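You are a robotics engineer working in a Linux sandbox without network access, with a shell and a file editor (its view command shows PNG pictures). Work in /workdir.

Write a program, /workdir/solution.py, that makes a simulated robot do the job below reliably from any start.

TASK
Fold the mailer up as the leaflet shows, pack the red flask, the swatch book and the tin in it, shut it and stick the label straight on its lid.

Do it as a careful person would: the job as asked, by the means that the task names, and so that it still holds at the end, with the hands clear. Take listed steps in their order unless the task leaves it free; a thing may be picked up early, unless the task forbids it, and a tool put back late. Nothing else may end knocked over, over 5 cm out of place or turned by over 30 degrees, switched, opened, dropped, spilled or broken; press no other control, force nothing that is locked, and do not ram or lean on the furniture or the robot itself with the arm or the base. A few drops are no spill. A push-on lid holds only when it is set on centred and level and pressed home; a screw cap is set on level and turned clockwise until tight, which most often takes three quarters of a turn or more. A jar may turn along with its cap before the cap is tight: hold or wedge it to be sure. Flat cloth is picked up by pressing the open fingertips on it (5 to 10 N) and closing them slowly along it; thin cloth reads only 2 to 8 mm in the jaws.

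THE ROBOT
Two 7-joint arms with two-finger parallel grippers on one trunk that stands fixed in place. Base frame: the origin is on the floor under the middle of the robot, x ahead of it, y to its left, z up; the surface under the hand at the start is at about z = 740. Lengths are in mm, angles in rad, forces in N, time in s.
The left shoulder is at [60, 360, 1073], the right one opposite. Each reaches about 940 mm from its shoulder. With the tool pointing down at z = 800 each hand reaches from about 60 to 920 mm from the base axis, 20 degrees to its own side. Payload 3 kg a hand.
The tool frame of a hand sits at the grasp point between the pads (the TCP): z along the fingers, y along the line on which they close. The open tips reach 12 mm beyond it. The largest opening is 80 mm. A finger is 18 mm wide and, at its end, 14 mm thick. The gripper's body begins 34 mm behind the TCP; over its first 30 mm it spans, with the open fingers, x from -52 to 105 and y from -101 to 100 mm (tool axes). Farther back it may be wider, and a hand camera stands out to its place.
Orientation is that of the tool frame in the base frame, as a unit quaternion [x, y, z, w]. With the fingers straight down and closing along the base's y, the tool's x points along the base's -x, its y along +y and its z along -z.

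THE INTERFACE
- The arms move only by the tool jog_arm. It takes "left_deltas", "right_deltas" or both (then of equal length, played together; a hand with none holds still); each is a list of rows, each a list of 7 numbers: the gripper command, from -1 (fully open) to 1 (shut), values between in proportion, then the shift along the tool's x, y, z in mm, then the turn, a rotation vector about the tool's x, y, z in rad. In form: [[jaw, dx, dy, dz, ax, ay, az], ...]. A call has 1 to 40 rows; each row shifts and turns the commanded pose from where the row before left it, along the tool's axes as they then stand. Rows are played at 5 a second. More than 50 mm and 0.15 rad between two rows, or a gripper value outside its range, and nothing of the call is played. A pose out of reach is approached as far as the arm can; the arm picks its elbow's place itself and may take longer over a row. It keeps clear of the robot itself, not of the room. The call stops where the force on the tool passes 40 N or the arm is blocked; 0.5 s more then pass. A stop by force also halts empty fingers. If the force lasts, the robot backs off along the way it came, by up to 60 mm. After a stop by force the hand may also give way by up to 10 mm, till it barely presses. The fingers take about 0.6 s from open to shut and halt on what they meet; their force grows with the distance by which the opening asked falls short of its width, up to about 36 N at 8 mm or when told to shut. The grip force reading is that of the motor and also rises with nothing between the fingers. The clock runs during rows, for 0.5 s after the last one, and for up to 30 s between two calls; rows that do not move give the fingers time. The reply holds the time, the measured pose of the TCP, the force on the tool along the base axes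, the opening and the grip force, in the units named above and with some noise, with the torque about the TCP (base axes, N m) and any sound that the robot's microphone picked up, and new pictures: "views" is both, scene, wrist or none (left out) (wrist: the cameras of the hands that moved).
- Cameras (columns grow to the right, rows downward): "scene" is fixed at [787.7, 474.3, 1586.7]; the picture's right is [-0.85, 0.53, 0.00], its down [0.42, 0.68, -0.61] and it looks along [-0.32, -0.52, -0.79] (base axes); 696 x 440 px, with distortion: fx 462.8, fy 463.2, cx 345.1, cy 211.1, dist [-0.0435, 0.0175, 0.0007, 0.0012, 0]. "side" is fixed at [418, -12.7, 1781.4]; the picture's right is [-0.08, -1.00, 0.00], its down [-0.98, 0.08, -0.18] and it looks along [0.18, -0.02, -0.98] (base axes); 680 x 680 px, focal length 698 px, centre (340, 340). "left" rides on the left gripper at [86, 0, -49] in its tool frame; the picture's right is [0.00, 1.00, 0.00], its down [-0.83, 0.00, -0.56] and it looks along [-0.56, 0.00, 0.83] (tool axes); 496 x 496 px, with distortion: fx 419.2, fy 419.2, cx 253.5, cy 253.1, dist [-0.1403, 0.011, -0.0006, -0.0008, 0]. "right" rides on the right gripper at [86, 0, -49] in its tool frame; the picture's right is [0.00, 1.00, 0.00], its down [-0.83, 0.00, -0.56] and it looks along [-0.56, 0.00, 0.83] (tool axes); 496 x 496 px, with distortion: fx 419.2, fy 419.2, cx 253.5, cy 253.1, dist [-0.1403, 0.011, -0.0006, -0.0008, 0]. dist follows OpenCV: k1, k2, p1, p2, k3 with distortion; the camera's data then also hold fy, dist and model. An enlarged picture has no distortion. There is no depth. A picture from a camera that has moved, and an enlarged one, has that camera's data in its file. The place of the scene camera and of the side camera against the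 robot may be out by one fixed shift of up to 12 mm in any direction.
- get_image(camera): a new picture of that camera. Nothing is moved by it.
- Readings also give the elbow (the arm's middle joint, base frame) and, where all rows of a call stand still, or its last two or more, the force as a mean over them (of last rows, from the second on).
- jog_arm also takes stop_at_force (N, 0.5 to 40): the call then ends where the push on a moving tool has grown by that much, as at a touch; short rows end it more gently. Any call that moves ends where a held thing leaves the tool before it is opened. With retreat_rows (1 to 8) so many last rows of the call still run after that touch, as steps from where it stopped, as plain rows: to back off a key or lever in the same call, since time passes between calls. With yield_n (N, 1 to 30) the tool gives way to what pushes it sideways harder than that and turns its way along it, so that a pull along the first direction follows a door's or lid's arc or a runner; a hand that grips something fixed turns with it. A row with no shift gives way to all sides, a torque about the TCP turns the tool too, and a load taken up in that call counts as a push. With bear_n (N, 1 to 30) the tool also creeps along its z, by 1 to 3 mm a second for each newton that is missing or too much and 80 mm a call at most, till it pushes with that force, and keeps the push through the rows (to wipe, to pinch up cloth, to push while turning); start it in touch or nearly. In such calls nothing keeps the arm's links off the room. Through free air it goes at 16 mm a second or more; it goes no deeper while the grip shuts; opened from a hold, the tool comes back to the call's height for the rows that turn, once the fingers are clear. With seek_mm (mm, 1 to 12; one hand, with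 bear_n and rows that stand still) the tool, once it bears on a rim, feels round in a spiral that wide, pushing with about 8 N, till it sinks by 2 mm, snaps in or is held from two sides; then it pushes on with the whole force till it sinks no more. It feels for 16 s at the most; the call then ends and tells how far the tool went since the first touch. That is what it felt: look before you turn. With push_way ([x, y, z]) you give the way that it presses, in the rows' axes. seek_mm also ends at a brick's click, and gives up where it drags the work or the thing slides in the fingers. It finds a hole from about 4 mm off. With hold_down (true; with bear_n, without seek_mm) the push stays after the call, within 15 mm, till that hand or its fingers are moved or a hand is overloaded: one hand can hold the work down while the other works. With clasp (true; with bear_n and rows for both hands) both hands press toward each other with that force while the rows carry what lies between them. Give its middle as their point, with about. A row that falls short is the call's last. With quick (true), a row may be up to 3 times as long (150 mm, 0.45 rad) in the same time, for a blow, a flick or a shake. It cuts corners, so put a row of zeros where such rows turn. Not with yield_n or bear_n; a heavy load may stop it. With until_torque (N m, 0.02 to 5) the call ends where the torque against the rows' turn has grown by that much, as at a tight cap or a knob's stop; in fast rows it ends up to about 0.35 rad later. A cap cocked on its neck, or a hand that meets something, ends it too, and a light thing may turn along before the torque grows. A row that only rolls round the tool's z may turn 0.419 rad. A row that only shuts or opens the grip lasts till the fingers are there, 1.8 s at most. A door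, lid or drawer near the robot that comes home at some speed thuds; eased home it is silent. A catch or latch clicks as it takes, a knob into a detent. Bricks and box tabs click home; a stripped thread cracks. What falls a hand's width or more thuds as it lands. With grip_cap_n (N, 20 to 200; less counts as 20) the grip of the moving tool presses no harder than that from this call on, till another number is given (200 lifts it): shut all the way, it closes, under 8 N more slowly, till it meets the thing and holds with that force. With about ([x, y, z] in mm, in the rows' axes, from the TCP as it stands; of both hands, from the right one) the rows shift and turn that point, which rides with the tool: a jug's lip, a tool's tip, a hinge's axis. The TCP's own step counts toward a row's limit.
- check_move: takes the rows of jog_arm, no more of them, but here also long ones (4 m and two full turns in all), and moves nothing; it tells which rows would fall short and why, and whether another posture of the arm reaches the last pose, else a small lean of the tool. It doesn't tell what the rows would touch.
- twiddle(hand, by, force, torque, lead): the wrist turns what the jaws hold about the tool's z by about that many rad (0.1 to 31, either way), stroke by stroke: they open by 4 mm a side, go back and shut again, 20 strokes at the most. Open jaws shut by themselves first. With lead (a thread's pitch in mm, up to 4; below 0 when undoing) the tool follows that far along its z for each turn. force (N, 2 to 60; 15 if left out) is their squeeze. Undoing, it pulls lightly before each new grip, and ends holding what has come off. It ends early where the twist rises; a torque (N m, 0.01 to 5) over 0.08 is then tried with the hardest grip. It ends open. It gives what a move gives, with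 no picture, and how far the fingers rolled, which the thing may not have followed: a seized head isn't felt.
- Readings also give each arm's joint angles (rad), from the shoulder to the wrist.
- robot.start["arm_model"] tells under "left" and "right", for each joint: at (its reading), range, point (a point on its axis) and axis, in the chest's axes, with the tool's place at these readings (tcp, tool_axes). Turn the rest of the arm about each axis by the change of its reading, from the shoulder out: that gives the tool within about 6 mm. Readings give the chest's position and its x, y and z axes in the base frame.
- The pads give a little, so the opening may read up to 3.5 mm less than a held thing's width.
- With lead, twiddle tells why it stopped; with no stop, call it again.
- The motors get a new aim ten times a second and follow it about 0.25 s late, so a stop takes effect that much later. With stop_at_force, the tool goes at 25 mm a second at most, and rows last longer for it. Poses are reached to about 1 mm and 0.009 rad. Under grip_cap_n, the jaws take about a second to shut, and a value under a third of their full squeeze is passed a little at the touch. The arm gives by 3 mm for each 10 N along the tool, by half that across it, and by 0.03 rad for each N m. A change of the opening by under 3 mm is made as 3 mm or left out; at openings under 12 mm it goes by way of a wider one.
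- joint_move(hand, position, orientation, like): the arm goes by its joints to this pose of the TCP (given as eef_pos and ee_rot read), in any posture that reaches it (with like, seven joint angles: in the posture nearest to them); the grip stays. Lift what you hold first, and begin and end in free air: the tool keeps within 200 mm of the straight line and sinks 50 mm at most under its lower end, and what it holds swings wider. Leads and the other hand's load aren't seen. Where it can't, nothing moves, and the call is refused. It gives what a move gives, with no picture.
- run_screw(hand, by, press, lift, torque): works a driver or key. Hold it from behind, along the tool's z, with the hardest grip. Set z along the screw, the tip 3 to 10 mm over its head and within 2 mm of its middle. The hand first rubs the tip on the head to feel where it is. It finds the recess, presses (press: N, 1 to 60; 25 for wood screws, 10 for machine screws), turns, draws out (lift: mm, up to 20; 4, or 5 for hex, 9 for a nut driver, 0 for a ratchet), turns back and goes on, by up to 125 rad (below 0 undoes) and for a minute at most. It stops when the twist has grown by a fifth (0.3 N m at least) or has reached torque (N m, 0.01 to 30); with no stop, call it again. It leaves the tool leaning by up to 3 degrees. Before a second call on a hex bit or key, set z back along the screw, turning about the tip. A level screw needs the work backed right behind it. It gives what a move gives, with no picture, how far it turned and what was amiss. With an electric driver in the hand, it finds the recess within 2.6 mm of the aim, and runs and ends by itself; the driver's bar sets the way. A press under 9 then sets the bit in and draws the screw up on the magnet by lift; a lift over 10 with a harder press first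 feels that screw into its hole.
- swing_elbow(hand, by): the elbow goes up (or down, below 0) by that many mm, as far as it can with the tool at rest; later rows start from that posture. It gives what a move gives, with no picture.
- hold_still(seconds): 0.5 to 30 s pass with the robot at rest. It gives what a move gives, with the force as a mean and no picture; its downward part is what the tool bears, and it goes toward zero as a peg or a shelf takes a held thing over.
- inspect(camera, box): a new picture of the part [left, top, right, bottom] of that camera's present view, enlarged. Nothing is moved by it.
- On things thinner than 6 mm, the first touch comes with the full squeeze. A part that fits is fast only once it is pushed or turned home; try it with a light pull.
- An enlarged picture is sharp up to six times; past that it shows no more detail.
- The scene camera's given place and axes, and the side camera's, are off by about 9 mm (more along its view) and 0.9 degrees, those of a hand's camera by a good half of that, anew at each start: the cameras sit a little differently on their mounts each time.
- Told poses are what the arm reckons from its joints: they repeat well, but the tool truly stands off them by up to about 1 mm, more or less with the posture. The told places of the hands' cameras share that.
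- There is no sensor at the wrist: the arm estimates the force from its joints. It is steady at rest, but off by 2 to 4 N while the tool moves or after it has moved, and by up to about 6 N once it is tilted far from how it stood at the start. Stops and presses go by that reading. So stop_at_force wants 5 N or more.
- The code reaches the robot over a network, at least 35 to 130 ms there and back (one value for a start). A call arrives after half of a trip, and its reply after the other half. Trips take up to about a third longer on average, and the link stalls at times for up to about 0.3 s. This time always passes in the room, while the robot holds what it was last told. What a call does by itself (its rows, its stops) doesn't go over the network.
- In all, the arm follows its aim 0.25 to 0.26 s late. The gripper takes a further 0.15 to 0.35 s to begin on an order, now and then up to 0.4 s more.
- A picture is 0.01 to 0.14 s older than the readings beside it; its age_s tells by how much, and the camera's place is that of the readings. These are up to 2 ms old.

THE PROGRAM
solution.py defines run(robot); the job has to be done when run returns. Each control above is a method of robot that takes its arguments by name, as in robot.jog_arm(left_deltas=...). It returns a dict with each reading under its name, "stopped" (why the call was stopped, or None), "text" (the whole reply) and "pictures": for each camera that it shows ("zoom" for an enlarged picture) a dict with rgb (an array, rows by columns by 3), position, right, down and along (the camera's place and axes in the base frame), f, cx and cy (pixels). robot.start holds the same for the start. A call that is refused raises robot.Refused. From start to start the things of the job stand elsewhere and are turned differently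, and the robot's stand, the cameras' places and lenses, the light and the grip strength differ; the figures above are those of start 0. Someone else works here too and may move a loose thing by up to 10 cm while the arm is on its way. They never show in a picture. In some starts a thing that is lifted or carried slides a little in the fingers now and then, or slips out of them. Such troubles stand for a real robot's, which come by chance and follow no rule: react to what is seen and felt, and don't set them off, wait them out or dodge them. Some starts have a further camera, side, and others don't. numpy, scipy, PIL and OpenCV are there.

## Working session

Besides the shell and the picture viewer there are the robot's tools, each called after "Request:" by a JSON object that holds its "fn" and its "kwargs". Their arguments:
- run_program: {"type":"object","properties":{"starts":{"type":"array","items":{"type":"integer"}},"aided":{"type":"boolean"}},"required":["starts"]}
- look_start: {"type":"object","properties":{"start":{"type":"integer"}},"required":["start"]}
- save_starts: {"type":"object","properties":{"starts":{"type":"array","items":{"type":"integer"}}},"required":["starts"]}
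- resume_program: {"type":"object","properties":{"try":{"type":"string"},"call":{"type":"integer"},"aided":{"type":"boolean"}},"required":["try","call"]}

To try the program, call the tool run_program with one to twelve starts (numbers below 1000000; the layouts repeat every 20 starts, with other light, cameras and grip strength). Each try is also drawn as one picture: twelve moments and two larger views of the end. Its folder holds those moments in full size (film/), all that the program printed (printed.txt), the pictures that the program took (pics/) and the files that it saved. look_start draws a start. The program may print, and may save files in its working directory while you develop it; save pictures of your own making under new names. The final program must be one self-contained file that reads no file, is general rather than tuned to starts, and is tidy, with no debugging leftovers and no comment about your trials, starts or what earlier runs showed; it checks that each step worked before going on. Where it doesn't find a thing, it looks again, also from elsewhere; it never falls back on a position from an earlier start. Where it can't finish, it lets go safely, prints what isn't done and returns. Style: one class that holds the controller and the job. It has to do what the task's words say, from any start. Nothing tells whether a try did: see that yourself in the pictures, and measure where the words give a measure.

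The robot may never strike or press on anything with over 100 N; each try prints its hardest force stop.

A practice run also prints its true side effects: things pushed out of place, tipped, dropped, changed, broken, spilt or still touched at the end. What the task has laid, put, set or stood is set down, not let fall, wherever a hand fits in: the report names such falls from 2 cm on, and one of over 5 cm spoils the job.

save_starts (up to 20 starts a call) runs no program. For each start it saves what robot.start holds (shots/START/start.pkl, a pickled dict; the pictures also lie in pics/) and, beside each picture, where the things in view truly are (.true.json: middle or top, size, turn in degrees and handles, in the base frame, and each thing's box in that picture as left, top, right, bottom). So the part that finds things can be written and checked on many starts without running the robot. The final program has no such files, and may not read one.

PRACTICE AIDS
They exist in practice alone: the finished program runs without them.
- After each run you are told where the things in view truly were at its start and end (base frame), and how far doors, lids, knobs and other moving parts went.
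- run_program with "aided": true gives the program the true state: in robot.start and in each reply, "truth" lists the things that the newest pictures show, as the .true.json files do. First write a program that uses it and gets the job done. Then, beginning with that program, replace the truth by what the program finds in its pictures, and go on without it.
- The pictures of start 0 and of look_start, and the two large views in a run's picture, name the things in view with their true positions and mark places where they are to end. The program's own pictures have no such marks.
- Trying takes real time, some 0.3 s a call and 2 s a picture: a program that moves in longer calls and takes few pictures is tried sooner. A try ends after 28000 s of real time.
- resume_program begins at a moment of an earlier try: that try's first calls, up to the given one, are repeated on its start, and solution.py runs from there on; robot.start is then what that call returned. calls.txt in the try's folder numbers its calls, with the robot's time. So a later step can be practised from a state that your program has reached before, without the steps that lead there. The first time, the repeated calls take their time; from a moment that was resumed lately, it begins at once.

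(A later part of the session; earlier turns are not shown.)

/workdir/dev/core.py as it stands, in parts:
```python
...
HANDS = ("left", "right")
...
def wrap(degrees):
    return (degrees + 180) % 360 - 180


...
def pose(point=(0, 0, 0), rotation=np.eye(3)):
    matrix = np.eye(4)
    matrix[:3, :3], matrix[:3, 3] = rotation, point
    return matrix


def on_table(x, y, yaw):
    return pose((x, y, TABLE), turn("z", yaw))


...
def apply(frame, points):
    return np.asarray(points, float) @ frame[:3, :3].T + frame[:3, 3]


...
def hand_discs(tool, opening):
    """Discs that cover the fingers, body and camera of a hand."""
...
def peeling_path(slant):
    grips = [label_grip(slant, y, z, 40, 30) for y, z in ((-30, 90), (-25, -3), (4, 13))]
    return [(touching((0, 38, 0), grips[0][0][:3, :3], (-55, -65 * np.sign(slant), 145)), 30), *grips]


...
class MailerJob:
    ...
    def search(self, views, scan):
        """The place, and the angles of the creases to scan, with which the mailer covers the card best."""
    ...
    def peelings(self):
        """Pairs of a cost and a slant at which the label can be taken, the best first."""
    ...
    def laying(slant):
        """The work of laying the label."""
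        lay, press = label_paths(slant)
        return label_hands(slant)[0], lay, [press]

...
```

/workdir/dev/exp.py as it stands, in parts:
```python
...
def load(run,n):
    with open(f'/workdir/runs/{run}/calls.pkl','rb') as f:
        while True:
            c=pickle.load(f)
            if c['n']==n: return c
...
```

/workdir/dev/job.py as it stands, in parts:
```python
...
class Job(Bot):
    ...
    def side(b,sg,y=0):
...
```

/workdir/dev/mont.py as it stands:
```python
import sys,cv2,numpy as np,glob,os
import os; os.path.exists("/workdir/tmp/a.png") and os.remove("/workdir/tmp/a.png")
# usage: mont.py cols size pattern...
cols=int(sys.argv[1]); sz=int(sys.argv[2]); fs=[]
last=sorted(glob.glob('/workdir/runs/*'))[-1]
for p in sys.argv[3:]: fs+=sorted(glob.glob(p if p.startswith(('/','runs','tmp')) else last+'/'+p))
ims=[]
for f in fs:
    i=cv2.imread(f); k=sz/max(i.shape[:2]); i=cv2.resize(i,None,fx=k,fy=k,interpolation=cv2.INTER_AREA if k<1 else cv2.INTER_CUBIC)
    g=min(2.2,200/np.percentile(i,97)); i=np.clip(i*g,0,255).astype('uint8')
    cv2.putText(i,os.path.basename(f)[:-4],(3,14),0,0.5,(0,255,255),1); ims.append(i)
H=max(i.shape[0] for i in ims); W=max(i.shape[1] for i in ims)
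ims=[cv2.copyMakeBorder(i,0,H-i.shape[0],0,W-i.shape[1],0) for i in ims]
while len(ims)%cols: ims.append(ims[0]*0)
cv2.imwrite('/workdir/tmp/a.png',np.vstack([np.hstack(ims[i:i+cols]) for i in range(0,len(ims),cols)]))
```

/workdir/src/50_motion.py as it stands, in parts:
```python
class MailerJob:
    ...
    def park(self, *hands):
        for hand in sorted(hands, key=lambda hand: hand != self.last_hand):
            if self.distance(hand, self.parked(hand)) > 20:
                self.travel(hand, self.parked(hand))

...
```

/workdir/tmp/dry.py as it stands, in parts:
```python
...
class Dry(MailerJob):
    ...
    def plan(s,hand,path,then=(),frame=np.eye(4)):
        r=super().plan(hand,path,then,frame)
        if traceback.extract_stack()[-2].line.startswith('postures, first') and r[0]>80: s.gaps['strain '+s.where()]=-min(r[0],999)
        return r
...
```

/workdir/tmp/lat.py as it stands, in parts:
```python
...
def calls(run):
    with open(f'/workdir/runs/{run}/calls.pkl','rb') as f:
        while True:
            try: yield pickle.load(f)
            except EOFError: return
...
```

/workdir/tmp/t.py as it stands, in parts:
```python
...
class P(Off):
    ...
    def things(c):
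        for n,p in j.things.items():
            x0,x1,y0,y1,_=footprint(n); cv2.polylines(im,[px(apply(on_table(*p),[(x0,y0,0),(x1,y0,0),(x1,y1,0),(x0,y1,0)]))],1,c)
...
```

```bash
cd /workdir; cat dev/T; for s in 24 25 32; do echo "#$s"; grep -n "heard\|latch calls" runs/107_start$s/log.txt | cut -c1-150; done; for s in 24 25; do echo "#$s"; grep " latch:\| roll_in:" runs/107_start$s/trace.txt | head -20 | sed -E 's/^(\[[0-9]+\]) t=([0-9]+) ([a-z_]+):[0-9]+ l:.*(r:.*) \|(.*)err.*/\1 \2 \3 \4 \5/' | awk '{o="";for(i=1;i<=NF;i++){ if($i !~ /=/ || $i ~ /^(rt|rl|rwa|ba|fr)=/) o=o" "$i}; print o}'; done
```

```text
#!/bin/bash
# T run start from to [keep-regex]
python - "$@" <<'PY'
import sys,re
run,st,a,b=sys.argv[1:5]; keep=sys.argv[5].split(',') if len(sys.argv)>5 else []
on=False
for l in open(f'/workdir/runs/{run}_start{st}/trace.txt'):
    if l[0]=='[': on=int(a)<=int(l[1:l.index(']')])<=int(b)
    if on:
        l=re.sub(r' (\w+)=(-?\d+)',lambda m:m[0] if m[1] in keep else '',l.strip())
        if 'err' not in keep: l=re.sub(r'err \[.*?\]','',l)
        print(re.sub(r'\[ ','[',re.sub(r'\s+',' ',l)).replace(' jog gap',' g').replace(' |',''))
PY
#24
30:  ~[257] heard: click, click
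31:  latch calls 16 True
38:  ~[303] heard: click, click
39:  latch calls 4 True
#25
29:  ~[255] heard: click, click
31:  latch calls 27 True
38:  ~[305] heard: click, click
39:  latch calls 6 True
#32
33:  ~[291] heard: click, click
35:  latch calls 29 True
45:  ~[354] heard: click, click
46:  latch calls 15 True
#24
 [234] 526 roll_in r:[79 0 57] F[0 1 2] o47 rwa=88 rt=65 rl=38 ba=76 fr=87
 [235] 528 roll_in r:[77 0 50] F[0 0 3] o41 rwa=90 rt=59 rl=64 ba=77 fr=87
 [236] 529 roll_in r:[78 0 44] F[-1 1 2] o34 rwa=90 rt=53 rl=88 ba=77 fr=87
 [237] 531 roll_in r:[82 0 42] F[1 1 1] o27 rwa=90 rt=48 rl=105 ba=78 fr=87
 [238] 533 roll_in r:[81 1 38] F[-1 -1 3] o28 rwa=90 rt=47 rl=108 ba=78 fr=87
 [239] 534 roll_in r:[84 1 38] F[ 0 0 -1] o23 rwa=90 rt=49 rl=111 ba=79 fr=87
 [240] 536 roll_in r:[84 1 37] F[0 1 3] o22 rwa=89 rt=50 rl=111 ba=80 fr=87
 [241] 537 roll_in r:[87 0 36] F[-1 0 2] o17 rwa=90 rt=54 rl=114 ba=80 fr=87
 [242] 539 roll_in r:[90 0 34] F[0 1 1] o11 rwa=90 rt=55 rl=121 ba=81 fr=87
 [243] 540 roll_in r:[90 0 34] F[-1 1 3] o10 rwa=90 rt=56 rl=121 ba=81 fr=87
 [244] 541 latch r:[89 0 31] F[-2 1 0] o14 rwa=90 rt=54 rl=118 ba=81 fr=87
 [245] 543 latch r:[90 0 31] F[0 1 0] o10 rwa=90 rt=58 rl=120 ba=81 fr=87
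 [246] 546 latch r:[89 0 28] F[2 1 7] o10 rwa=90 rt=59 rl=119 ba=82 fr=87
 [247] 549 latch r:[89 1 27] F[ 6 -5 24] o11 rwa=90 rt=68 rl=110 ba=82 fr=87
 [248] 551 latch r:[89 1 26] F[ 6 -6 28] o11 rwa=90 rt=69 rl=109 ba=83 fr=87
 [249] 553 latch r:[89 2 26] F[ 6 -7 31] o11 rwa=90 rt=69 rl=109 ba=83 fr=87
 [250] 554 latch r:[89 2 26] F[ 7 -5 30] o11 rwa=90 rt=69 rl=109 ba=83 fr=87
 [251] 556 latch r:[89 2 26] F[ 6 -4 30] o11 rwa=90 rt=69 rl=109 ba=83 fr=87
 [252] 558 latch r:[90 0 30] F[ 2 3 -3] o10 rwa=90 rt=66 rl=114 ba=83 fr=88
 [253] 560 latch r:[89 0 30] F[-2 1 -1] o14 rwa=90 rt=60 rl=114 ba=82 fr=87
#25
 [222] 493 roll_in r:[79 0 57] F[-1 1 3] o48 ba=78 rwa=89 rt=67 rl=35 fr=87
 [223] 495 roll_in r:[78 0 50] F[1 2 0] o41 ba=78 rwa=89 rt=63 rl=61 fr=87
 [224] 497 roll_in r:[79 0 45] F[1 0 2] o35 ba=78 rwa=90 rt=58 rl=82 fr=87
 [225] 498 roll_in r:[81 1 41] F[-1 2 -2] o29 ba=79 rwa=90 rt=53 rl=100 fr=87
 [226] 500 roll_in r:[81 1 39] F[0 3 3] o28 ba=79 rwa=90 rt=53 rl=101 fr=87
 [227] 502 roll_in r:[85 0 38] F[-3 2 -2] o22 ba=80 rwa=89 rt=53 rl=109 fr=87
 [228] 502 roll_in r:[84 1 36] F[-1 1 1] o22 ba=80 rwa=89 rt=53 rl=110 fr=87
 [229] 504 roll_in r:[87 1 34] F[-3 0 0] o16 ba=80 rwa=90 rt=55 rl=114 fr=87
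 [230] 505 roll_in r:[89 1 34] F[-3 -1 0] o11 ba=81 rwa=90 rt=56 rl=120 fr=87
 [231] 505 roll_in r:[90 0 34] F[0 0 0] o9 ba=81 rwa=90 rt=58 rl=121 fr=87
 [232] 507 latch r:[89 0 31] F[-3 0 -2] o14 ba=81 rwa=90 rt=56 rl=118 fr=88
 [233] 510 latch r:[89 0 31] F[ 0 1 -1] o10 ba=82 rwa=90 rt=58 rl=120 fr=88
 [234] 512 latch r:[89 1 27] F[3 2 9] o10 ba=82 rwa=90 rt=60 rl=119 fr=88
 [235] 515 latch r:[89 1 26] F[ 7 -1 22] o10 ba=82 rwa=90 rt=68 rl=111 fr=87
 [236] 517 latch r:[89 1 26] F[ 7 -3 29] o11 ba=83 rwa=90 rt=69 rl=109 fr=87
 [237] 519 latch r:[89 1 26] F[ 7 -2 29] o10 ba=83 rwa=90 rt=69 rl=109 fr=87
 [238] 520 latch r:[89 1 26] F[ 8 -3 32] o11 ba=83 rwa=90 rt=69 rl=109 fr=87
 [239] 522 latch r:[89 1 26] F[ 8 -3 32] o10 ba=83 rwa=90 rt=69 rl=109 fr=87
 [240] 524 latch r:[90 1 30] F[ 1 2 -4] o9 ba=83 rwa=90 rt=66 rl=114 fr=88
 [241] 525 latch r:[89 0 30] F[ 2 2 -5] o9 ba=83 rwa=90 rt=66 rl=114 fr=88
```

```bash
cd /workdir; sed -n '/== 13/,$p' runs/107_start23/log.txt | cut -c1-260 | head -12; grep -A1 -n "^\[50[4-9]\]" runs/107_start23/trace.txt | cut -c1-120 | grep -v "^--" | head -20; ls runs/107_start24/*.jpg | tail -8; python dev/mont.py 3 500 $(ls runs/107_start24/v5[3-4]*.jpg | head -6)
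```

```text
== 13 taking the label (call 503, t=1002, 02:24)
  spot[506] label 0.79 [ 455.  -383.5  307. ] [ 0.  -1.5]
  ~[509] left hand out of reach, approached as far as the arm can: row 1 (row 1: the arm would meet the other arm; short by 18.0 mm and 0.105 rad)
  ~[510] left hand out of reach, approached as far as the arm can: row 1 (row 1: the arm would meet the other arm; short by 19.0 mm and 0.105 rad)
  ~[511] left hand out of reach, approached as far as the arm can: row 1 (row 1: the arm would meet the other arm; short by 19.0 mm and 0.105 rad)
  ~[512] left hand out of reach, approached as far as the arm can: row 1 (row 1: the arm would meet the other arm; short by 19.0 mm and 0.105 rad)
  ~[513] left hand out of reach, approached as far as the arm can: row 1 (row 1: the arm would meet the other arm; short by 19.0 mm and 0.105 rad)
[513] t=1022 TROUBLE a path is out of reach | tu=91 li=88 rwi=94 ll=98 ba=91 lwi=96 rbe=90 lbe=90 rwa=90 rl=101 rt=78 lwa=90 lt=82 fr=89 rfe=90 lfe=90 err [-0.4  0.4  0.3]
== 13 taking the label (call 515, t=1026, 02:24)
  spot[517] label 0.79 [ 455.  -383.   306.5] [ 0. -1.]
  ~[520] left hand out of reach, approached as far as the arm can: row 1 (row 1: the arm would meet the other arm; short by 16.0 mm and 0.087 rad)
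  ~[521] left hand out of reach, approached as far as the arm can: row 1 (row 1: the arm would meet the other arm; short by 18.0 mm and 0.105 rad)
614:[504] t=1005 park:881 | tu=91 li=88 rwi=94 ll=98 ba=91 lwi=96 rbe=90 lbe=90 rwa=90 rl=101 rt=78 lwa=90 lt=82 fr=89 r
615-   travel left strain 1 off 0.4 0.003 [-0.2 -0.3 -0.1  2.5 -0.   0.9 -0.3]
616:[505] t=1006 outlooks:1058 | tu=91 li=88 rwi=94 ll=98 ba=91 lwi=96 rbe=90 lbe=90 rwa=90 rl=101 rt=78 lwa=90 lt=82 fr
617-   travel right strain 1 off 0.9 0.007 [ 0.  -0.1 -0.1  2.3 -0.   1.4 -0. ]
618:[506] t=1006 outlooks:1059 | tu=91 li=88 rwi=94 ll=98 ba=91 lwi=96 rbe=90 lbe=90 rwa=90 rl=101 rt=78 lwa=90 lt=82 fr
619:[507] t=1009 park:881 | tu=91 li=88 rwi=94 ll=98 ba=91 lwi=96 rbe=90 lbe=90 rwa=90 rl=101 rt=78 lwa=90 lt=82 fr=89 r
620-   travel right strain 1 off 0.6 0.007 [-0.4 -0.3  0.   2.5  0.   0.9 -0.3]
621:[508] t=1018 peel_label:1865 | tu=91 li=88 rwi=94 ll=98 ba=91 lwi=96 rbe=90 lbe=90 rwa=90 rl=101 rt=78 lwa=90 lt=82 
622:[509] t=1019 peel_label:1865 | tu=91 li=88 rwi=94 ll=98 ba=91 lwi=96 rbe=90 lbe=90 rwa=90 rl=101 rt=78 lwa=90 lt=82 
623-[510] t=1020 peel_label:1865 | tu=91 li=88 rwi=94 ll=98 ba=91 lwi=96 rbe=90 lbe=90 rwa=90 rl=101 rt=78 lwa=90 lt=82 
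runs/107_start24/v523_snap.jpg
runs/107_start24/v543_snap.jpg
runs/107_start24/v543_trouble.jpg
runs/107_start24/v553_snap.jpg
runs/107_start24/v555_look.jpg
runs/107_start24/v555_snap.jpg
runs/107_start24/v564_snap.jpg
runs/107_start24/v564_trouble.jpg
```

```bash
cd /workdir; cat > dev/LT <<'E'
#!/bin/bash
# LT run start side(r|l): latch trace
python - "$@" <<'PY'
import sys,re,pickle
run,st,h=sys.argv[1:4]
hand={'r':'right','l':'left'}[h]
f=open(f'/workdir/runs/{run}_start{st}/calls.pkl','rb')
T={int(l[1:l.index(']')]):l for l in open(f'/workdir/runs/{run}_start{st}/trace.txt') if l[0]=='['}
while True:
    try: c=pickle.load(f)
    except EOFError: break
    if c['fn']=='latch' and hand+'_deltas' in c['args']:
        t=c['true']; m=re.search(h+r':\[(.*?)\] F\[(.*?)\]',T[c['n']])
        print(c['n'],'ask %.1f'%(40-40*c['args'][hand+'_deltas'][-1][0]),'o %.1f'%c['opening'][hand],' '.join(m[1].split()),'F',' '.join(m[2].split()),'| wall %.1f top %.1f lin %.1f back %.1f front %.1f be %.0f fe %.0f'%tuple(t.get(k,0) for k in (hand+' wall',hand+' top',hand+' lining','back','front',hand+' back ear',hand+' front ear')))
PY
E
chmod +x dev/LT; dev/LT 107 24 r | tail -9; echo; dev/LT 107 25 r | tail -19;  echo; dev/LT 107 25 l; for s in 23 26 28 29 31 32 33 34 36; do echo $s $(grep "latch calls" runs/107_start$s/log.txt); done
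```

```text
251 ask 9.4 o 10.6 89 2 26 F 6 -4 30 | wall 90.1 top 69.3 lin 109.0 back 82.7 front 86.9 be 90 fe 90
252 ask 9.4 o 9.7 90 0 30 F 2 3 -3 | wall 90.1 top 65.9 lin 113.5 back 82.6 front 87.8 be 90 fe 90
253 ask 14.0 o 14.3 89 0 30 F -2 1 -1 | wall 89.8 top 60.0 lin 113.5 back 82.4 front 87.2 be 90 fe 90
254 ask 9.2 o 9.2 90 0 30 F 1 1 -2 | wall 90.4 top 61.4 lin 118.1 back 82.4 front 87.2 be 90 fe 90
255 ask 9.2 o 9.4 89 1 27 F 4 1 7 | wall 90.2 top 64.0 lin 115.5 back 82.4 front 87.2 be 90 fe 90
256 ask 9.2 o 10.1 89 1 26 F 5 -4 22 | wall 90.2 top 72.5 lin 106.6 back 82.8 front 87.1 be 90 fe 90
257 ask 9.2 o 10.1 89 1 25 F 6 -6 26 | wall 89.8 top 80.4 lin 99.2 back 85.9 front 87.2 be 90 fe 90
258 ask 9.2 o 9.4 90 0 30 F 3 2 -4 | wall 89.6 top 81.0 lin 99.4 back 87.8 front 88.6 be 90 fe 90
259 ask 34.0 o 33.6 89 0 30 F 0 0 -1 | wall 89.6 top 79.6 lin 99.6 back 87.9 front 88.7 be 90 fe 90

241 ask 9.4 o 9.3 89 0 30 F 2 2 -5 | wall 90.1 top 66.1 lin 113.7 back 82.6 front 87.9 be 90 fe 90
242 ask 14.0 o 14.6 89 0 31 F -1 1 -4 | wall 89.8 top 60.8 lin 113.4 back 82.6 front 87.3 be 90 fe 90
243 ask 9.2 o 9.7 89 0 31 F 1 1 -3 | wall 90.3 top 61.1 lin 117.7 back 82.5 front 87.3 be 90 fe 90
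244 ask 9.2 o 9.9 89 0 27 F 2 -1 6 | wall 90.3 top 65.3 lin 113.7 back 82.5 front 87.2 be 90 fe 90
245 ask 9.2 o 10.6 88 0 26 F 8 -3 25 | wall 90.4 top 68.9 lin 109.7 back 82.6 front 87.1 be 90 fe 90
246 ask 9.2 o 10.6 88 0 26 F 7 -3 27 | wall 90.4 top 69.0 lin 109.6 back 82.7 front 87.1 be 90 fe 90
247 ask 9.2 o 10.6 88 1 26 F 8 -4 32 | wall 90.4 top 69.1 lin 109.4 back 82.7 front 87.1 be 90 fe 90
248 ask 9.2 o 10.6 88 1 26 F 8 -4 31 | wall 90.4 top 69.1 lin 109.3 back 82.7 front 87.1 be 90 fe 90
249 ask 9.2 o 10.6 88 1 26 F 8 -4 29 | wall 90.4 top 69.1 lin 109.3 back 82.7 front 87.1 be 90 fe 90
250 ask 9.2 o 9.9 89 0 30 F 2 3 -5 | wall 90.1 top 66.4 lin 112.7 back 82.7 front 87.7 be 90 fe 90
251 ask 14.0 o 14.1 89 0 31 F -2 2 -2 | wall 89.8 top 61.3 lin 113.1 back 82.6 front 87.6 be 90 fe 90
252 ask 9.1 o 9.1 89 0 31 F 1 3 -2 | wall 90.4 top 61.7 lin 117.9 back 82.6 front 87.5 be 90 fe 90
253 ask 9.1 o 9.3 89 1 27 F 3 2 7 | wall 90.3 top 63.7 lin 116.1 back 82.6 front 87.3 be 90 fe 90
254 ask 9.1 o 10.4 89 1 26 F 7 0 20 | wall 90.3 top 74.8 lin 104.1 back 83.0 front 87.2 be 90 fe 90
255 ask 9.1 o 10.8 88 1 25 F 8 -1 28 | wall 90.3 top 81.1 lin 99.3 back 87.8 front 87.4 be 90 fe 90
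256 ask 9.1 o 9.7 89 1 25 F 2 1 0 | wall 89.7 top 82.0 lin 98.4 back 87.9 front 87.6 be 90 fe 90
257 ask 9.1 o 9.5 89 0 30 F 1 1 -5 | wall 89.6 top 82.0 lin 98.4 back 87.9 front 88.7 be 90 fe 90
258 ask 34.0 o 34.6 89 0 31 F -1 1 -1 | wall 89.5 top 80.6 lin 98.5 back 87.9 front 88.8 be 90 fe 90
305 ask 0.0 o 2.7 53 -57 36 F 4 1 -2 | wall 89.6 top 80.4 lin 98.7 back 88.1 front 88.4 be 90 fe 90

303 ask 14.0 o 16.0 -89 0 32 F 2 0 2 | wall 89.0 top 76.0 lin 94.2 back 88.1 front 87.8 be 89 fe 89
304 ask 9.4 o 12.3 -91 0 32 F -1 0 0 | wall 89.6 top 79.7 lin 99.4 back 88.1 front 87.8 be 90 fe 90
306 ask 9.4 o 10.1 -91 1 32 F -3 1 2 | wall 90.4 top 80.7 lin 98.9 back 88.1 front 88.4 be 90 fe 90
307 ask 9.4 o 10.1 -91 1 32 F -4 1 2 | wall 90.4 top 80.7 lin 98.9 back 88.1 front 88.4 be 90 fe 90
308 ask 34.0 o 34.0 -89 0 31 F -1 1 1 | wall 89.5 top 80.7 lin 98.4 back 88.1 front 88.5 be 90 fe 90
23 latch calls 16 True latch calls 4 True
26 latch calls 40 True latch calls 6 True
28 latch calls 17 True latch calls 28 True
29 latch calls 21 True latch calls 6 True
31 latch calls 23 True latch calls 4 True
32 latch calls 29 True latch calls 15 True
33 latch calls 22 True latch calls 14 True
34 latch calls 16 True latch calls 14 True
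36 latch calls 15 True latch calls 6 True
```

View /workdir/tmp/a.png

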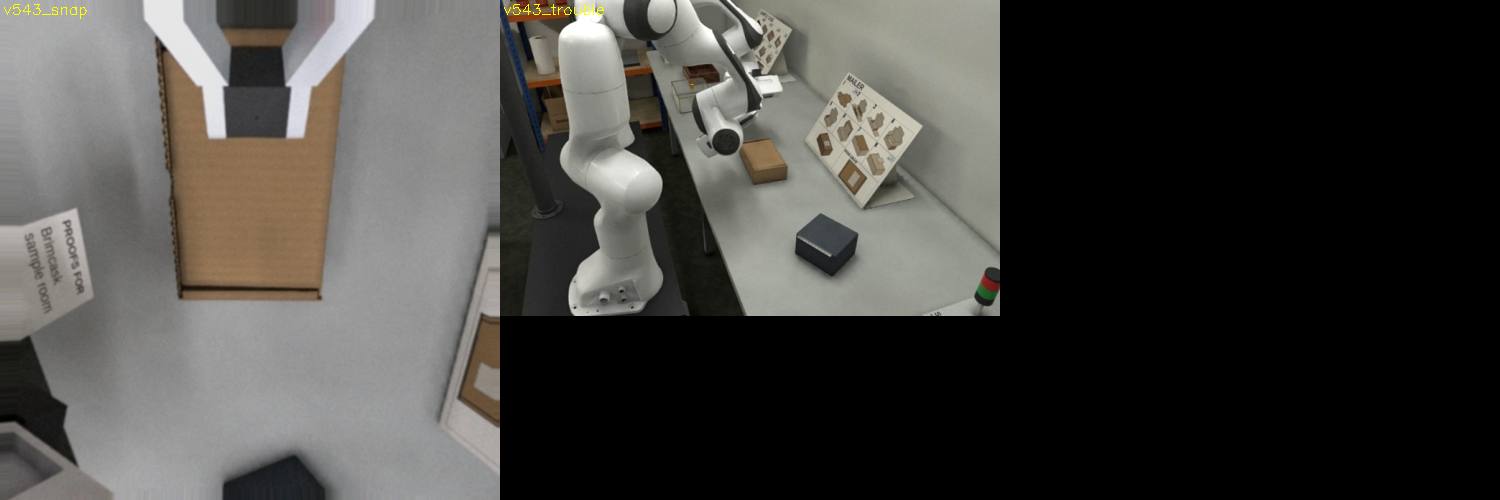

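```bash
cd /workdir; cat > tmp/k.py <<'E'
import sys,pickle; sys.path.insert(0,'/workdir/dev')
from core import *
np.set_printoptions(precision=1,suppress=True,linewidth=200)
def calls(run,st):
    f=open(f'/workdir/runs/{run}_start{st}/calls.pkl','rb')
    while True:
        try: yield pickle.load(f)
        except EOFError: return
if __name__=='__main__':
  for st in (24,32,33):
    p=None
    for c in calls(107,st):
        t=c['true'].get('right top',0)
        if p is not None and c['n']>260 and abs(t-p)>3 and t>85: print(st,c['n'],c['fn'],p,t,c['true']['back'],c['true']['front'])
        p=t
  for st in (24,33,29,25):
    print('#',st)
    for c in calls(107,st):
        if c['fn'] in('lay_label',) and c['control']=='jog_arm':
            F=np.linalg.inv(on_table(*c['known']['mailer']['centre'][:2],c['known']['mailer']['yaw'])); l=c['known']['label']
            print(c['n'],list(c['args'])[0][:1],apply(F,l['centre']),round(wrap(l['yaw']-c['known']['mailer']['yaw'])),l['tilt'],[(F@c['tools'][h])[:3,3] for h in HANDS if c['tools'][h][2,3]<1000],'li',c['true']['lid'])
E
python tmp/k.py
```

```text
24 529 lay_label 78.5 93.1 91.1 89.2
32 575 lay_label 78.6 92.7 90.9 89.2
33 537 lay_label 84.0 94.6 90.2 89.3
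# 24
527 r [ 22.7   6.2 140. ] 0 43 [array([ 21.4, -19.4, 165.1])] li 89.8
528 r [22.7  6.2 92. ] -1 44 [array([ 21.9, -19.1, 116.9])] li 89.8
529 r [20.8  4.1 72. ] 0 15 [array([ 20.5, -25.4,  84.6])] li 89.8
531 l [21.8  4.1 72. ] 0 15 [array([-86.7,  19.6, 143.6]), array([ 20.7, -25.5,  84.4])] li 89.7
532 l [21.8  4.1 72. ] 0 18 [array([ 6.5, 21.1, 78.7]), array([ 20.6, -25.5,  84.4])] li 91.2
533 l [21.8  4.1 72. ] 0 18 [array([ 7.2, 21.2, 75.4]), array([ 20.6, -25.5,  84.4])] li 91.3
534 r [21.9  3.1 71. ] -1 22 [array([ 7.3, 21.5, 75.5]), array([ 20.3, -22.9,  85.2])] li 91.3
535 r [20.3 -4.9 70. ] 0 22 [array([ 6.6, 21.4, 75.4]), array([ 18.7, -31.7,  85.1])] li 91.4
536 r [ 20.8 -13.9  70. ] -2 20 [array([ 6.7, 21.3, 75.4]), array([ 18. , -41.7,  84.5])] li 91.4
537 r [  23. -114.  153.] 0 62 [array([ 6.9, 21.5, 75.2]), array([  21.7, -123.4,  188.3])] li 91.5
# 33
535 r [ 24.7   7.3 140. ] 0 44 [array([ 23.4, -19.2, 165.1])] li 89.7
536 r [24.7  7.3 92. ] -1 44 [array([ 23.8, -19. , 116.8])] li 89.7
537 r [23.8  5.3 72. ] 0 13 [array([ 22.5, -25.3,  85. ])] li 89.8
539 l [23.8  5.3 72. ] 0 13 [array([-84.7,  21.3, 143.4]), array([ 22.4, -25.3,  84.7])] li 89.8
540 l [23.8  5.3 72. ] 0 17 [array([ 8.1, 21.6, 78.9]), array([ 22.3, -25.4,  84.7])] li 91.5
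541 l [22.8  4.2 71. ] 0 17 [array([ 9.1, 21.6, 75.6]), array([ 22.3, -25.6,  84.8])] li 91.5
542 r [22.9  3.2 70. ] 0 23 [array([ 9.2, 21.6, 75.6]), array([ 21.7, -23. ,  86. ])] li 91.5
543 r [22.2 -2.5 70. ] 2 22 [array([ 8.9, 21.8, 75.5]), array([ 21.5, -30.5,  85.4])] li 91.5
544 r [ 21.9 -12.5  70. ] 2 21 [array([ 9.2, 21.6, 75.5]), array([ 21.5, -40.7,  85.4])] li 91.5
545 r [  25.  -113.5  152. ] 1 63 [array([ 9.2, 21.7, 75.5]), array([  24.6, -123. ,  188.6])] li 91.5
# 29
546 l [145.4   8.9 282. ] 19 68 [] li 88.3
547 l [ 29.7  10.8 244. ] -2 37 [] li 88.3
548 l [ 23.8   9.8 242. ] -2 41 [] li 88.3
549 l [ 20.7  16.4 142. ] -2 40 [array([ 18.5, -11.7, 165.3])] li 88.3
550 l [19.2 19.2 94. ] -2 41 [array([ 17.1,  -8.8, 117.6])] li 88.4
551 l [17.5 14.6 69. ] 0 4 [array([ 15.5, -16.8,  77.7])] li 91.5
553 r [17.5 14.6 69. ] 0 4 [array([ 15.4, -17.1,  77.5]), array([127.8,  20.6, 144. ])] li 91.5
554 r [17.5 14.6 69. ] 0 4 [array([ 15.4, -17.1,  77.5]), array([34.3, 18.4, 77.2])] li 91.5
555 r [17.5 14.6 68. ] 0 3 [array([ 15.2, -17.1,  77.4]), array([34.2, 18. , 70.5])] li 91.5
556 l [17.5 14.6 67. ] 0 3 [array([ 15.7, -11.3,  81.2]), array([34.5, 17.4, 70.2])] li 91.5
557 l [16.5  9.3 62. ] 0 2 [array([ 15.2, -25.5,  78.8]), array([34.5, 17.4, 70.2])] li 91.5
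558 l [16.7  8.3 57. ] 0 2 [array([ 15.5, -34.9,  78.2]), array([34.4, 17.4, 70.2])] li 91.5
559 l [16.7  8.3 56. ] 0 2 [array([  17.1, -120.5,  182.7]), array([34.8, 17.1, 70.2])] li 91.5
# 25
560 r [ 24.6   6.1 140. ] 1 43 [array([ 23. , -21.3, 166.7])] li 78.6
561 r [24.2  7.  92. ] 0 43 [array([ 22.4, -20.7, 118.2])] li 78.6
562 r [24.   5.2 66. ] 1 2 [array([ 22.2, -25.8,  78.5])] li 91.2
564 l [24.   5.2 66. ] 1 2 [array([-85. ,  21.7, 143.9]), array([ 22.3, -26.1,  78.6])] li 91.2
565 l [23.1  7.  67. ] 1 2 [array([ 6.5, 25.3, 78.1]), array([ 22. , -25.1,  78.6])] li 91.3
566 l [22.6  5.7 66. ] 1 3 [array([ 6.2, 25.1, 74.3]), array([ 21.1, -25.5,  78.6])] li 91.4
567 r [22.1  4.4 70. ] 1 25 [array([ 6.2, 25.1, 74.3]), array([ 21.2, -18.5,  82.2])] li 91.5
568 r [22.8  0.3 63. ] 1 10 [array([ 6.2, 25.1, 74.3]), array([ 21.2, -32.9,  80.4])] li 91.5
569 r [22.8  0.3 56. ] 1 2 [array([ 6.2, 25.1, 74.3]), array([ 21.9, -42.6,  80.5])] li 91.5
570 r [23.3 -0.6 56. ] 1 2 [array([ 6.6, 24.2, 74.2]), array([  23.6, -121.7,  191.1])] li 91.5
```

```bash
cd /workdir; cat > tmp/k2.py <<'E'
import sys; sys.path.insert(0,'/workdir/tmp')
from k import *
for st in (23,24,25,26,28,29,31,32,33,34,36):
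    o=[];p=None
    for c in calls(107,st):
        t=c['true']
        if t.get('lid',0)>60 and c['fn']!='' :
            v=(round(t['lid']),round(t['tuck']))
            if v!=p and (o or t['lid']>85): o.append(f"{c['n']}{c['fn'][:2]}:{v[0]}/{v[1]}")
            p=v
    print(st,' '.join(o))
E
python tmp/k2.py; cat dev/exp.py; cat > tmp/k3.py <<'E'
import sys; sys.path.insert(0,'/workdir/tmp')
from dry import *
for st in map(int,sys.argv[1:]):
    j=Dry(st%20 if st%20!=14 else 1); j.park('left','right'); n,d=pickle.load(open(f'/workdir/runs/107_start{st}/state13.pkl','rb'))
    for k in('place','things','edge','room'): setattr(j,k,d[k])
    print(st,j.place,j.things['label'])
    for c,sl in j.peelings():
        h,lay,then=j.laying(sl); F=on_table(*j.place)
        if np.isfinite(c): print('   ',sl,round(c),'lay %.0f'%j.plan(h,lay,(),F)[0],'with press %.0f'%j.plan(h,lay,then,F)[0])
E
python tmp/k3.py 23 29 31 34
```

```text
23 494sh:88/91
24 496sh:90/90 532la:91/88 537la:92/88 538pr:91/88 539pr:92/88
25 562la:91/88 567la:92/88 571pr:91/88 572pr:92/88
26 504sh:88/91 505sh:89/91 550la:91/88 557la:92/88 560pr:91/88 562pr:92/88
28 544sh:90/90 577la:90/89 578la:90/90 581la:90/89 582la:91/88
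29 516sh:88/91 551la:92/88
31 543la:91/88 544la:92/88
32 542sh:89/91 576la:89/90 578la:91/88 579la:92/88
33 504sh:90/90 540la:92/88 546pr:91/88 547pr:92/88 571pr:91/88
34 568sh:89/91 604la:91/88 608la:92/88
36 519la:90/90 520la:91/88 524la:92/88
"helpers for resumed experiments"
from dbg import *
def load(run,n):
    with open(f'/workdir/runs/{run}/calls.pkl','rb') as f:
        while True:
            c=pickle.load(f)
            if c['n']==n: return c
def revive(robot,run,n,state,cls=Dbg):
    b=cls(robot); _,d=pickle.load(open(f'/workdir/runs/{run}/state{state}.pkl','rb')); b.__dict__.update(d)
    c=load(run,n); b.place,b.angles,b.n=c['place'],c['angles'],n
    for h in HANDS: b.jaws[h]=0 if b.state[h+'_opening']<5 else b.state[h+'_opening']
    b.aim={h:b.measured(h) for h in HANDS}
    return b
def pop():
    q=open('/workdir/tmp/queue.txt').read().split(); open('/workdir/tmp/queue.txt','w').write(' '.join(q[1:] or q)); return q[0]
def fine(b,tag,names,hands=('right',)):
    T=b.true_angles(); F=on_table(*b.place)
    print(tag,*[f'{ab(n)}={T.get(n)}' for n in names],*[f"{(np.linalg.inv(F)@b.measured(h))[:3,3].round(1)} F{(np.array(b.state[h+'_contact_force'])@F[:3,:3]).round().astype(int)} o{b.state[h+'_opening']:.1f}" for h in hands],'CLICK'*b.clicked)
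23 [ 547.   35. -101.] [ 455. -383.  306.]
    -58 84 lay 4 with press 4
    -50 116 lay 4 with press 4
    -65 118 lay 4 with press 4
    -35 204 lay 29 with press 39
    35 8144 lay 198 with press 205
    50 9749 lay inf with press inf
    65 9807 lay 175 with press 175
    58 11555 lay inf with press inf
29 [533.  60. -99.] [ 545. -384.  306.]
    -58 89 lay 7 with press 7
    -50 103 lay 7 with press 7
    -65 118 lay 4 with press 5
    35 1749 lay 178 with press 185
    65 2189 lay 203 with press 203
    58 3016 lay inf with press inf
    50 3999 lay inf with press inf
31 [ 569.    2. -101.] [ 507. -382.  285.]
    35 39 lay inf with press inf
    -50 65 lay 4 with press 4
    -35 94 lay 32 with press 42
    50 2699 lay inf with press inf
    58 8134 lay 197 with press 197
    65 9805 lay 51 with press 51
34 [471.  61. -93.] [ 424. -335.  245.]
    -50 66 lay 117 with press 117
    -58 83 lay 47 with press 47
    -65 115 lay 55 with press 55
    -35 154 lay inf with press inf
```

```bash
cd /workdir; for s in 25 31 36 24 26; do echo "#$s"; sed -n '/== 12/,/== 13/p' runs/107_start$s/log.txt | grep "look q" | sed 's/|.*err/ err/' | cut -c1-120; a=$(grep "== 12" runs/107_start$s/log.txt | sed 's/.*call \([0-9]*\).*/\1/'); dev/T 107 $s $((a+14)) $((a+32)) li,tu,fr,ba | grep " shut:" | cut -c1-150; done
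```

```text
#25
[514] t=1053 look q=0.88   err [ 1.3 -0.5  0.2]
[538] t=1103 look q=0.87 tu-9 li+6  err [-0.1  0.   0.7]
[524] shut:1801 l:[-102 0 66] F[-2 3 12] o60 r:[1 -40 134] F[1 0 -1] o56 tu=71 li=45 ba=91 fr=90 g 137
[525] shut:1805 l:[-102 0 66] F[-2 3 12] o60 r:[1 -24 107] F[-2 -2 3] o56 tu=95 li=54 ba=91 fr=90 g 121
[526] shut:1805 l:[-102 0 66] F[-2 3 12] o60 r:[0 -18 98] F[-2 -3 4] o56 tu=108 li=58 ba=91 fr=90 g 116
[527] shut:1805 l:[-102 0 66] F[-2 3 12] o60 r:[0 -17 95] F[0 -2 6] o56 tu=112 li=60 ba=91 fr=90 g 115
[528] shut:1805 l:[-102 0 66] F[-2 3 12] o60 r:[0 -20 90] F[0 1 6] o57 tu=110 li=66 ba=91 fr=90 g 114
[529] shut:1807 l:[-102 0 66] F[-3 3 11] o60 r:[1 -31 79] F[6 3 23] o56 tu=99 li=79 ba=91 fr=90 g 116
[530] shut:1808 l:[-102 0 66] F[-3 2 11] o60 r:[0 -31 79] F[6 3 23] o56 tu=99 li=79 ba=91 fr=90 hol gap 115
[531] shut:1809 l:[-102 0 66] F[-2 2 12] o60 r:[0 -33 128] F[0 1 -3] o56 tu=99 li=79 ba=91 fr=90 g 132
[532] shut:1810 l:[-161 0 112] F[-1 2 2] o60 r:[0 -33 128] F[0 1 -3] o56 tu=99 li=79 ba=91 fr=90 g 169
#31
[482] t=943 look q=1.00   err [-0.1  0.1  0.6]
[506] t=991 look q=0.97 li+6 tu-8  err [-0.1  0.8 -0.3]
[492] shut:1801 l:[-101 1 68] F[-2 -1 19] o60 r:[1 -41 134] F[-5 2 2] o56 ba=90 li=46 fr=90 tu=70 g 136
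[493] shut:1805 l:[-101 1 68] F[-2 0 19] o60 r:[-1 -25 107] F[-1 -1 6] o56 ba=90 li=54 fr=90 tu=90 g 120
[494] shut:1805 l:[-101 1 68] F[-2 0 18] o60 r:[-1 -18 98] F[-2 -1 7] o56 ba=90 li=58 fr=90 tu=106 g 116
[495] shut:1805 l:[-101 1 68] F[-2 1 18] o60 r:[-1 -17 95] F[-1 -4 10] o56 ba=90 li=61 fr=90 tu=109 g 114
[496] shut:1805 l:[-101 1 68] F[-2 0 18] o60 r:[-1 -20 90] F[-1 0 9] o57 ba=90 li=67 fr=90 tu=107 g 113
[497] shut:1807 l:[-101 1 68] F[-2 1 18] o60 r:[0 -31 79] F[6 1 25] o56 ba=90 li=79 fr=90 tu=98 g 115
[498] shut:1808 l:[-101 1 68] F[-2 1 18] o60 r:[0 -31 79] F[5 1 24] o56 ba=90 li=80 fr=90 tu=98 hol gap 115
[499] shut:1809 l:[-101 1 68] F[-2 0 19] o60 r:[1 -33 128] F[-1 2 -2] o56 ba=90 li=79 fr=90 tu=98 g 132
[500] shut:1810 l:[-160 0 112] F[-2 1 2] o60 r:[1 -33 128] F[-1 2 -1] o56 ba=90 li=79 fr=90 tu=98 g 170
#36
[468] t=947 look q=0.92   err [ 0.5 -0.7 -0.5]
[492] t=995 look q=0.97 tu-9 li+7  err [-0.5  0.1 -0.3]
[478] shut:1801 l:[-101 1 68] F[-2 4 23] o60 r:[0 -41 134] F[2 0 1] o56 tu=71 li=45 ba=90 fr=90 g 135
[479] shut:1805 l:[-101 1 68] F[-1 4 23] o60 r:[0 -25 108] F[1 -2 4] o56 tu=92 li=53 ba=90 fr=90 g 119
[480] shut:1805 l:[-101 1 68] F[-1 5 22] o60 r:[-1 -18 99] F[1 -4 6] o57 tu=107 li=58 ba=90 fr=90 g 115
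[481] shut:1805 l:[-101 1 68] F[-1 5 22] o60 r:[-1 -17 95] F[1 -4 9] o57 tu=111 li=60 ba=90 fr=90 g 114
[482] shut:1805 l:[-101 1 68] F[-1 5 22] o60 r:[-1 -20 90] F[3 0 7] o57 tu=109 li=66 ba=90 fr=90 g 113
[483] shut:1807 l:[-101 1 68] F[-2 5 22] o60 r:[0 -31 79] F[9 -1 23] o56 tu=99 li=79 ba=90 fr=90 g 115
[484] shut:1808 l:[-101 1 68] F[-2 5 22] o60 r:[0 -31 79] F[9 -1 22] o56 tu=98 li=79 ba=90 fr=90 hol gap 115
[485] shut:1809 l:[-101 1 68] F[-2 5 23] o60 r:[0 -33 128] F[1 0 0] o56 tu=99 li=79 ba=90 fr=90 g 130
[486] shut:1810 l:[-161 0 110] F[0 2 2] o60 r:[0 -33 128] F[1 0 0] o56 tu=99 li=79 ba=90 fr=90 g 171
#24
[481] t=1004 look q=0.96   err [ 0.7 -0.8 -0.2]
[505] t=1054 look q=0.96   err [ 0.7 -0.3  0. ]
[491] shut:1801 l:[-101 1 68] F[-5 -1 14] o60 r:[1 -41 134] F[0 2 -1] o56 ba=91 li=46 fr=90 tu=71 g 136
[492] shut:1805 l:[-101 1 68] F[-4 0 13] o60 r:[1 -25 107] F[-1 -1 2] o56 ba=91 li=54 fr=90 tu=92 g 120
[493] shut:1805 l:[-101 1 68] F[-4 0 13] o60 r:[0 -17 98] F[0 -3 4] o56 ba=91 li=58 fr=90 tu=108 g 115
[494] shut:1805 l:[-101 1 68] F[-4 0 13] o60 r:[0 -17 95] F[1 -4 6] o57 ba=91 li=61 fr=90 tu=112 g 115
[495] shut:1805 l:[-101 1 68] F[-4 0 13] o60 r:[0 -20 90] F[0 0 6] o57 ba=91 li=66 fr=90 tu=109 g 113
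[496] shut:1807 l:[-101 1 68] F[-5 0 13] o60 r:[1 -33 70] F[-1 0 2] o56 ba=91 li=90 fr=89 tu=90 g 111
[497] shut:1808 l:[-101 1 68] F[-4 0 13] o60 r:[1 -33 70] F[-1 0 1] o56 ba=91 li=90 fr=89 tu=90 hol gap 111
[498] shut:1809 l:[-101 1 68] F[-4 0 13] o60 r:[0 -34 128] F[1 1 -2] o56 ba=91 li=90 fr=89 tu=90 g 131
[499] shut:1810 l:[-161 0 112] F[-2 -2 -3] o60 r:[0 -33 128] F[1 1 -2] o56 ba=91 li=90 fr=89 tu=90 g 170
#26
[489] t=974 look q=0.99   err [ 0.1 -0.5 -0.3]
[513] t=1021 look q=0.99   err [-0.1 -0.5 -0.2]
[499] shut:1801 l:[-101 1 68] F[-2 -2 16] o60 r:[0 -41 134] F[-1 2 1] o56 li=45 ba=91 tu=69 fr=90 g 135
[500] shut:1805 l:[-101 1 68] F[-2 -1 15] o60 r:[-1 -25 107] F[-1 -2 5] o56 li=53 ba=91 tu=93 fr=90 g 120
[501] shut:1805 l:[-101 1 68] F[-2 -1 15] o60 r:[-1 -18 98] F[1 -3 6] o57 li=58 ba=91 tu=108 fr=90 g 116
[502] shut:1805 l:[-101 1 68] F[-2 0 15] o60 r:[-1 -17 94] F[1 -3 8] o57 li=60 ba=91 tu=112 fr=90 g 114
[503] shut:1805 l:[-102 1 68] F[-2 0 15] o60 r:[-1 -21 90] F[-1 0 8] o57 li=65 ba=91 tu=109 fr=90 g 113
[504] shut:1807 l:[-102 1 68] F[-2 -1 15] o60 r:[0 -33 70] F[0 3 6] o56 li=88 ba=91 tu=91 fr=89 g 112
[505] shut:1808 l:[-102 2 68] F[-2 -1 15] o60 r:[0 -33 70] F[0 3 6] o56 li=89 ba=91 tu=91 fr=89 hol gap 112
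[506] shut:1809 l:[-102 2 68] F[-2 0 15] o60 r:[0 -33 128] F[0 1 -1] o56 li=89 ba=91 tu=91 fr=89 g 132
[507] shut:1810 l:[-161 0 111] F[0 0 -4] o60 r:[-1 -33 128] F[0 1 -1] o56 li=89 ba=91 tu=91 fr=89 g 170
```

```bash
cd /workdir; cat > tmp/k4.py <<'E'
import sys; sys.path.insert(0,'/workdir/tmp')
from dry import *
ims=[]
for st in (23,29,31,34,21,25):
    n,d=pickle.load(open(f'/workdir/runs/107_start{st}/state1.pkl','rb'))
    im=np.dstack([np.clip(d['room']*2,0,200)+55*(d['room']>0)]*3).astype('uint8')
    fr=on_table(*d['things']['label']) @ pose((0, -38, 75))
    for x,y,h,r in hand_discs(fr@peeling_path(50)[2][0],30): cv2.circle(im,(int((y+750)/5),int((x-50)/5)),int(r/5),(0,0,255) if h<90 else (255,0,0),1)
    im=cv2.resize(im[::-1,::-1],None,fx=1.6,fy=1.6); cv2.putText(im,str(st),(5,20),0,.7,(0,255,255),2); ims.append(im)
cv2.imwrite('/workdir/tmp/a.png',np.vstack([np.hstack(ims[:3]),np.hstack(ims[3:])]))
E
python tmp/k4.py
```

```text
(no output)
```

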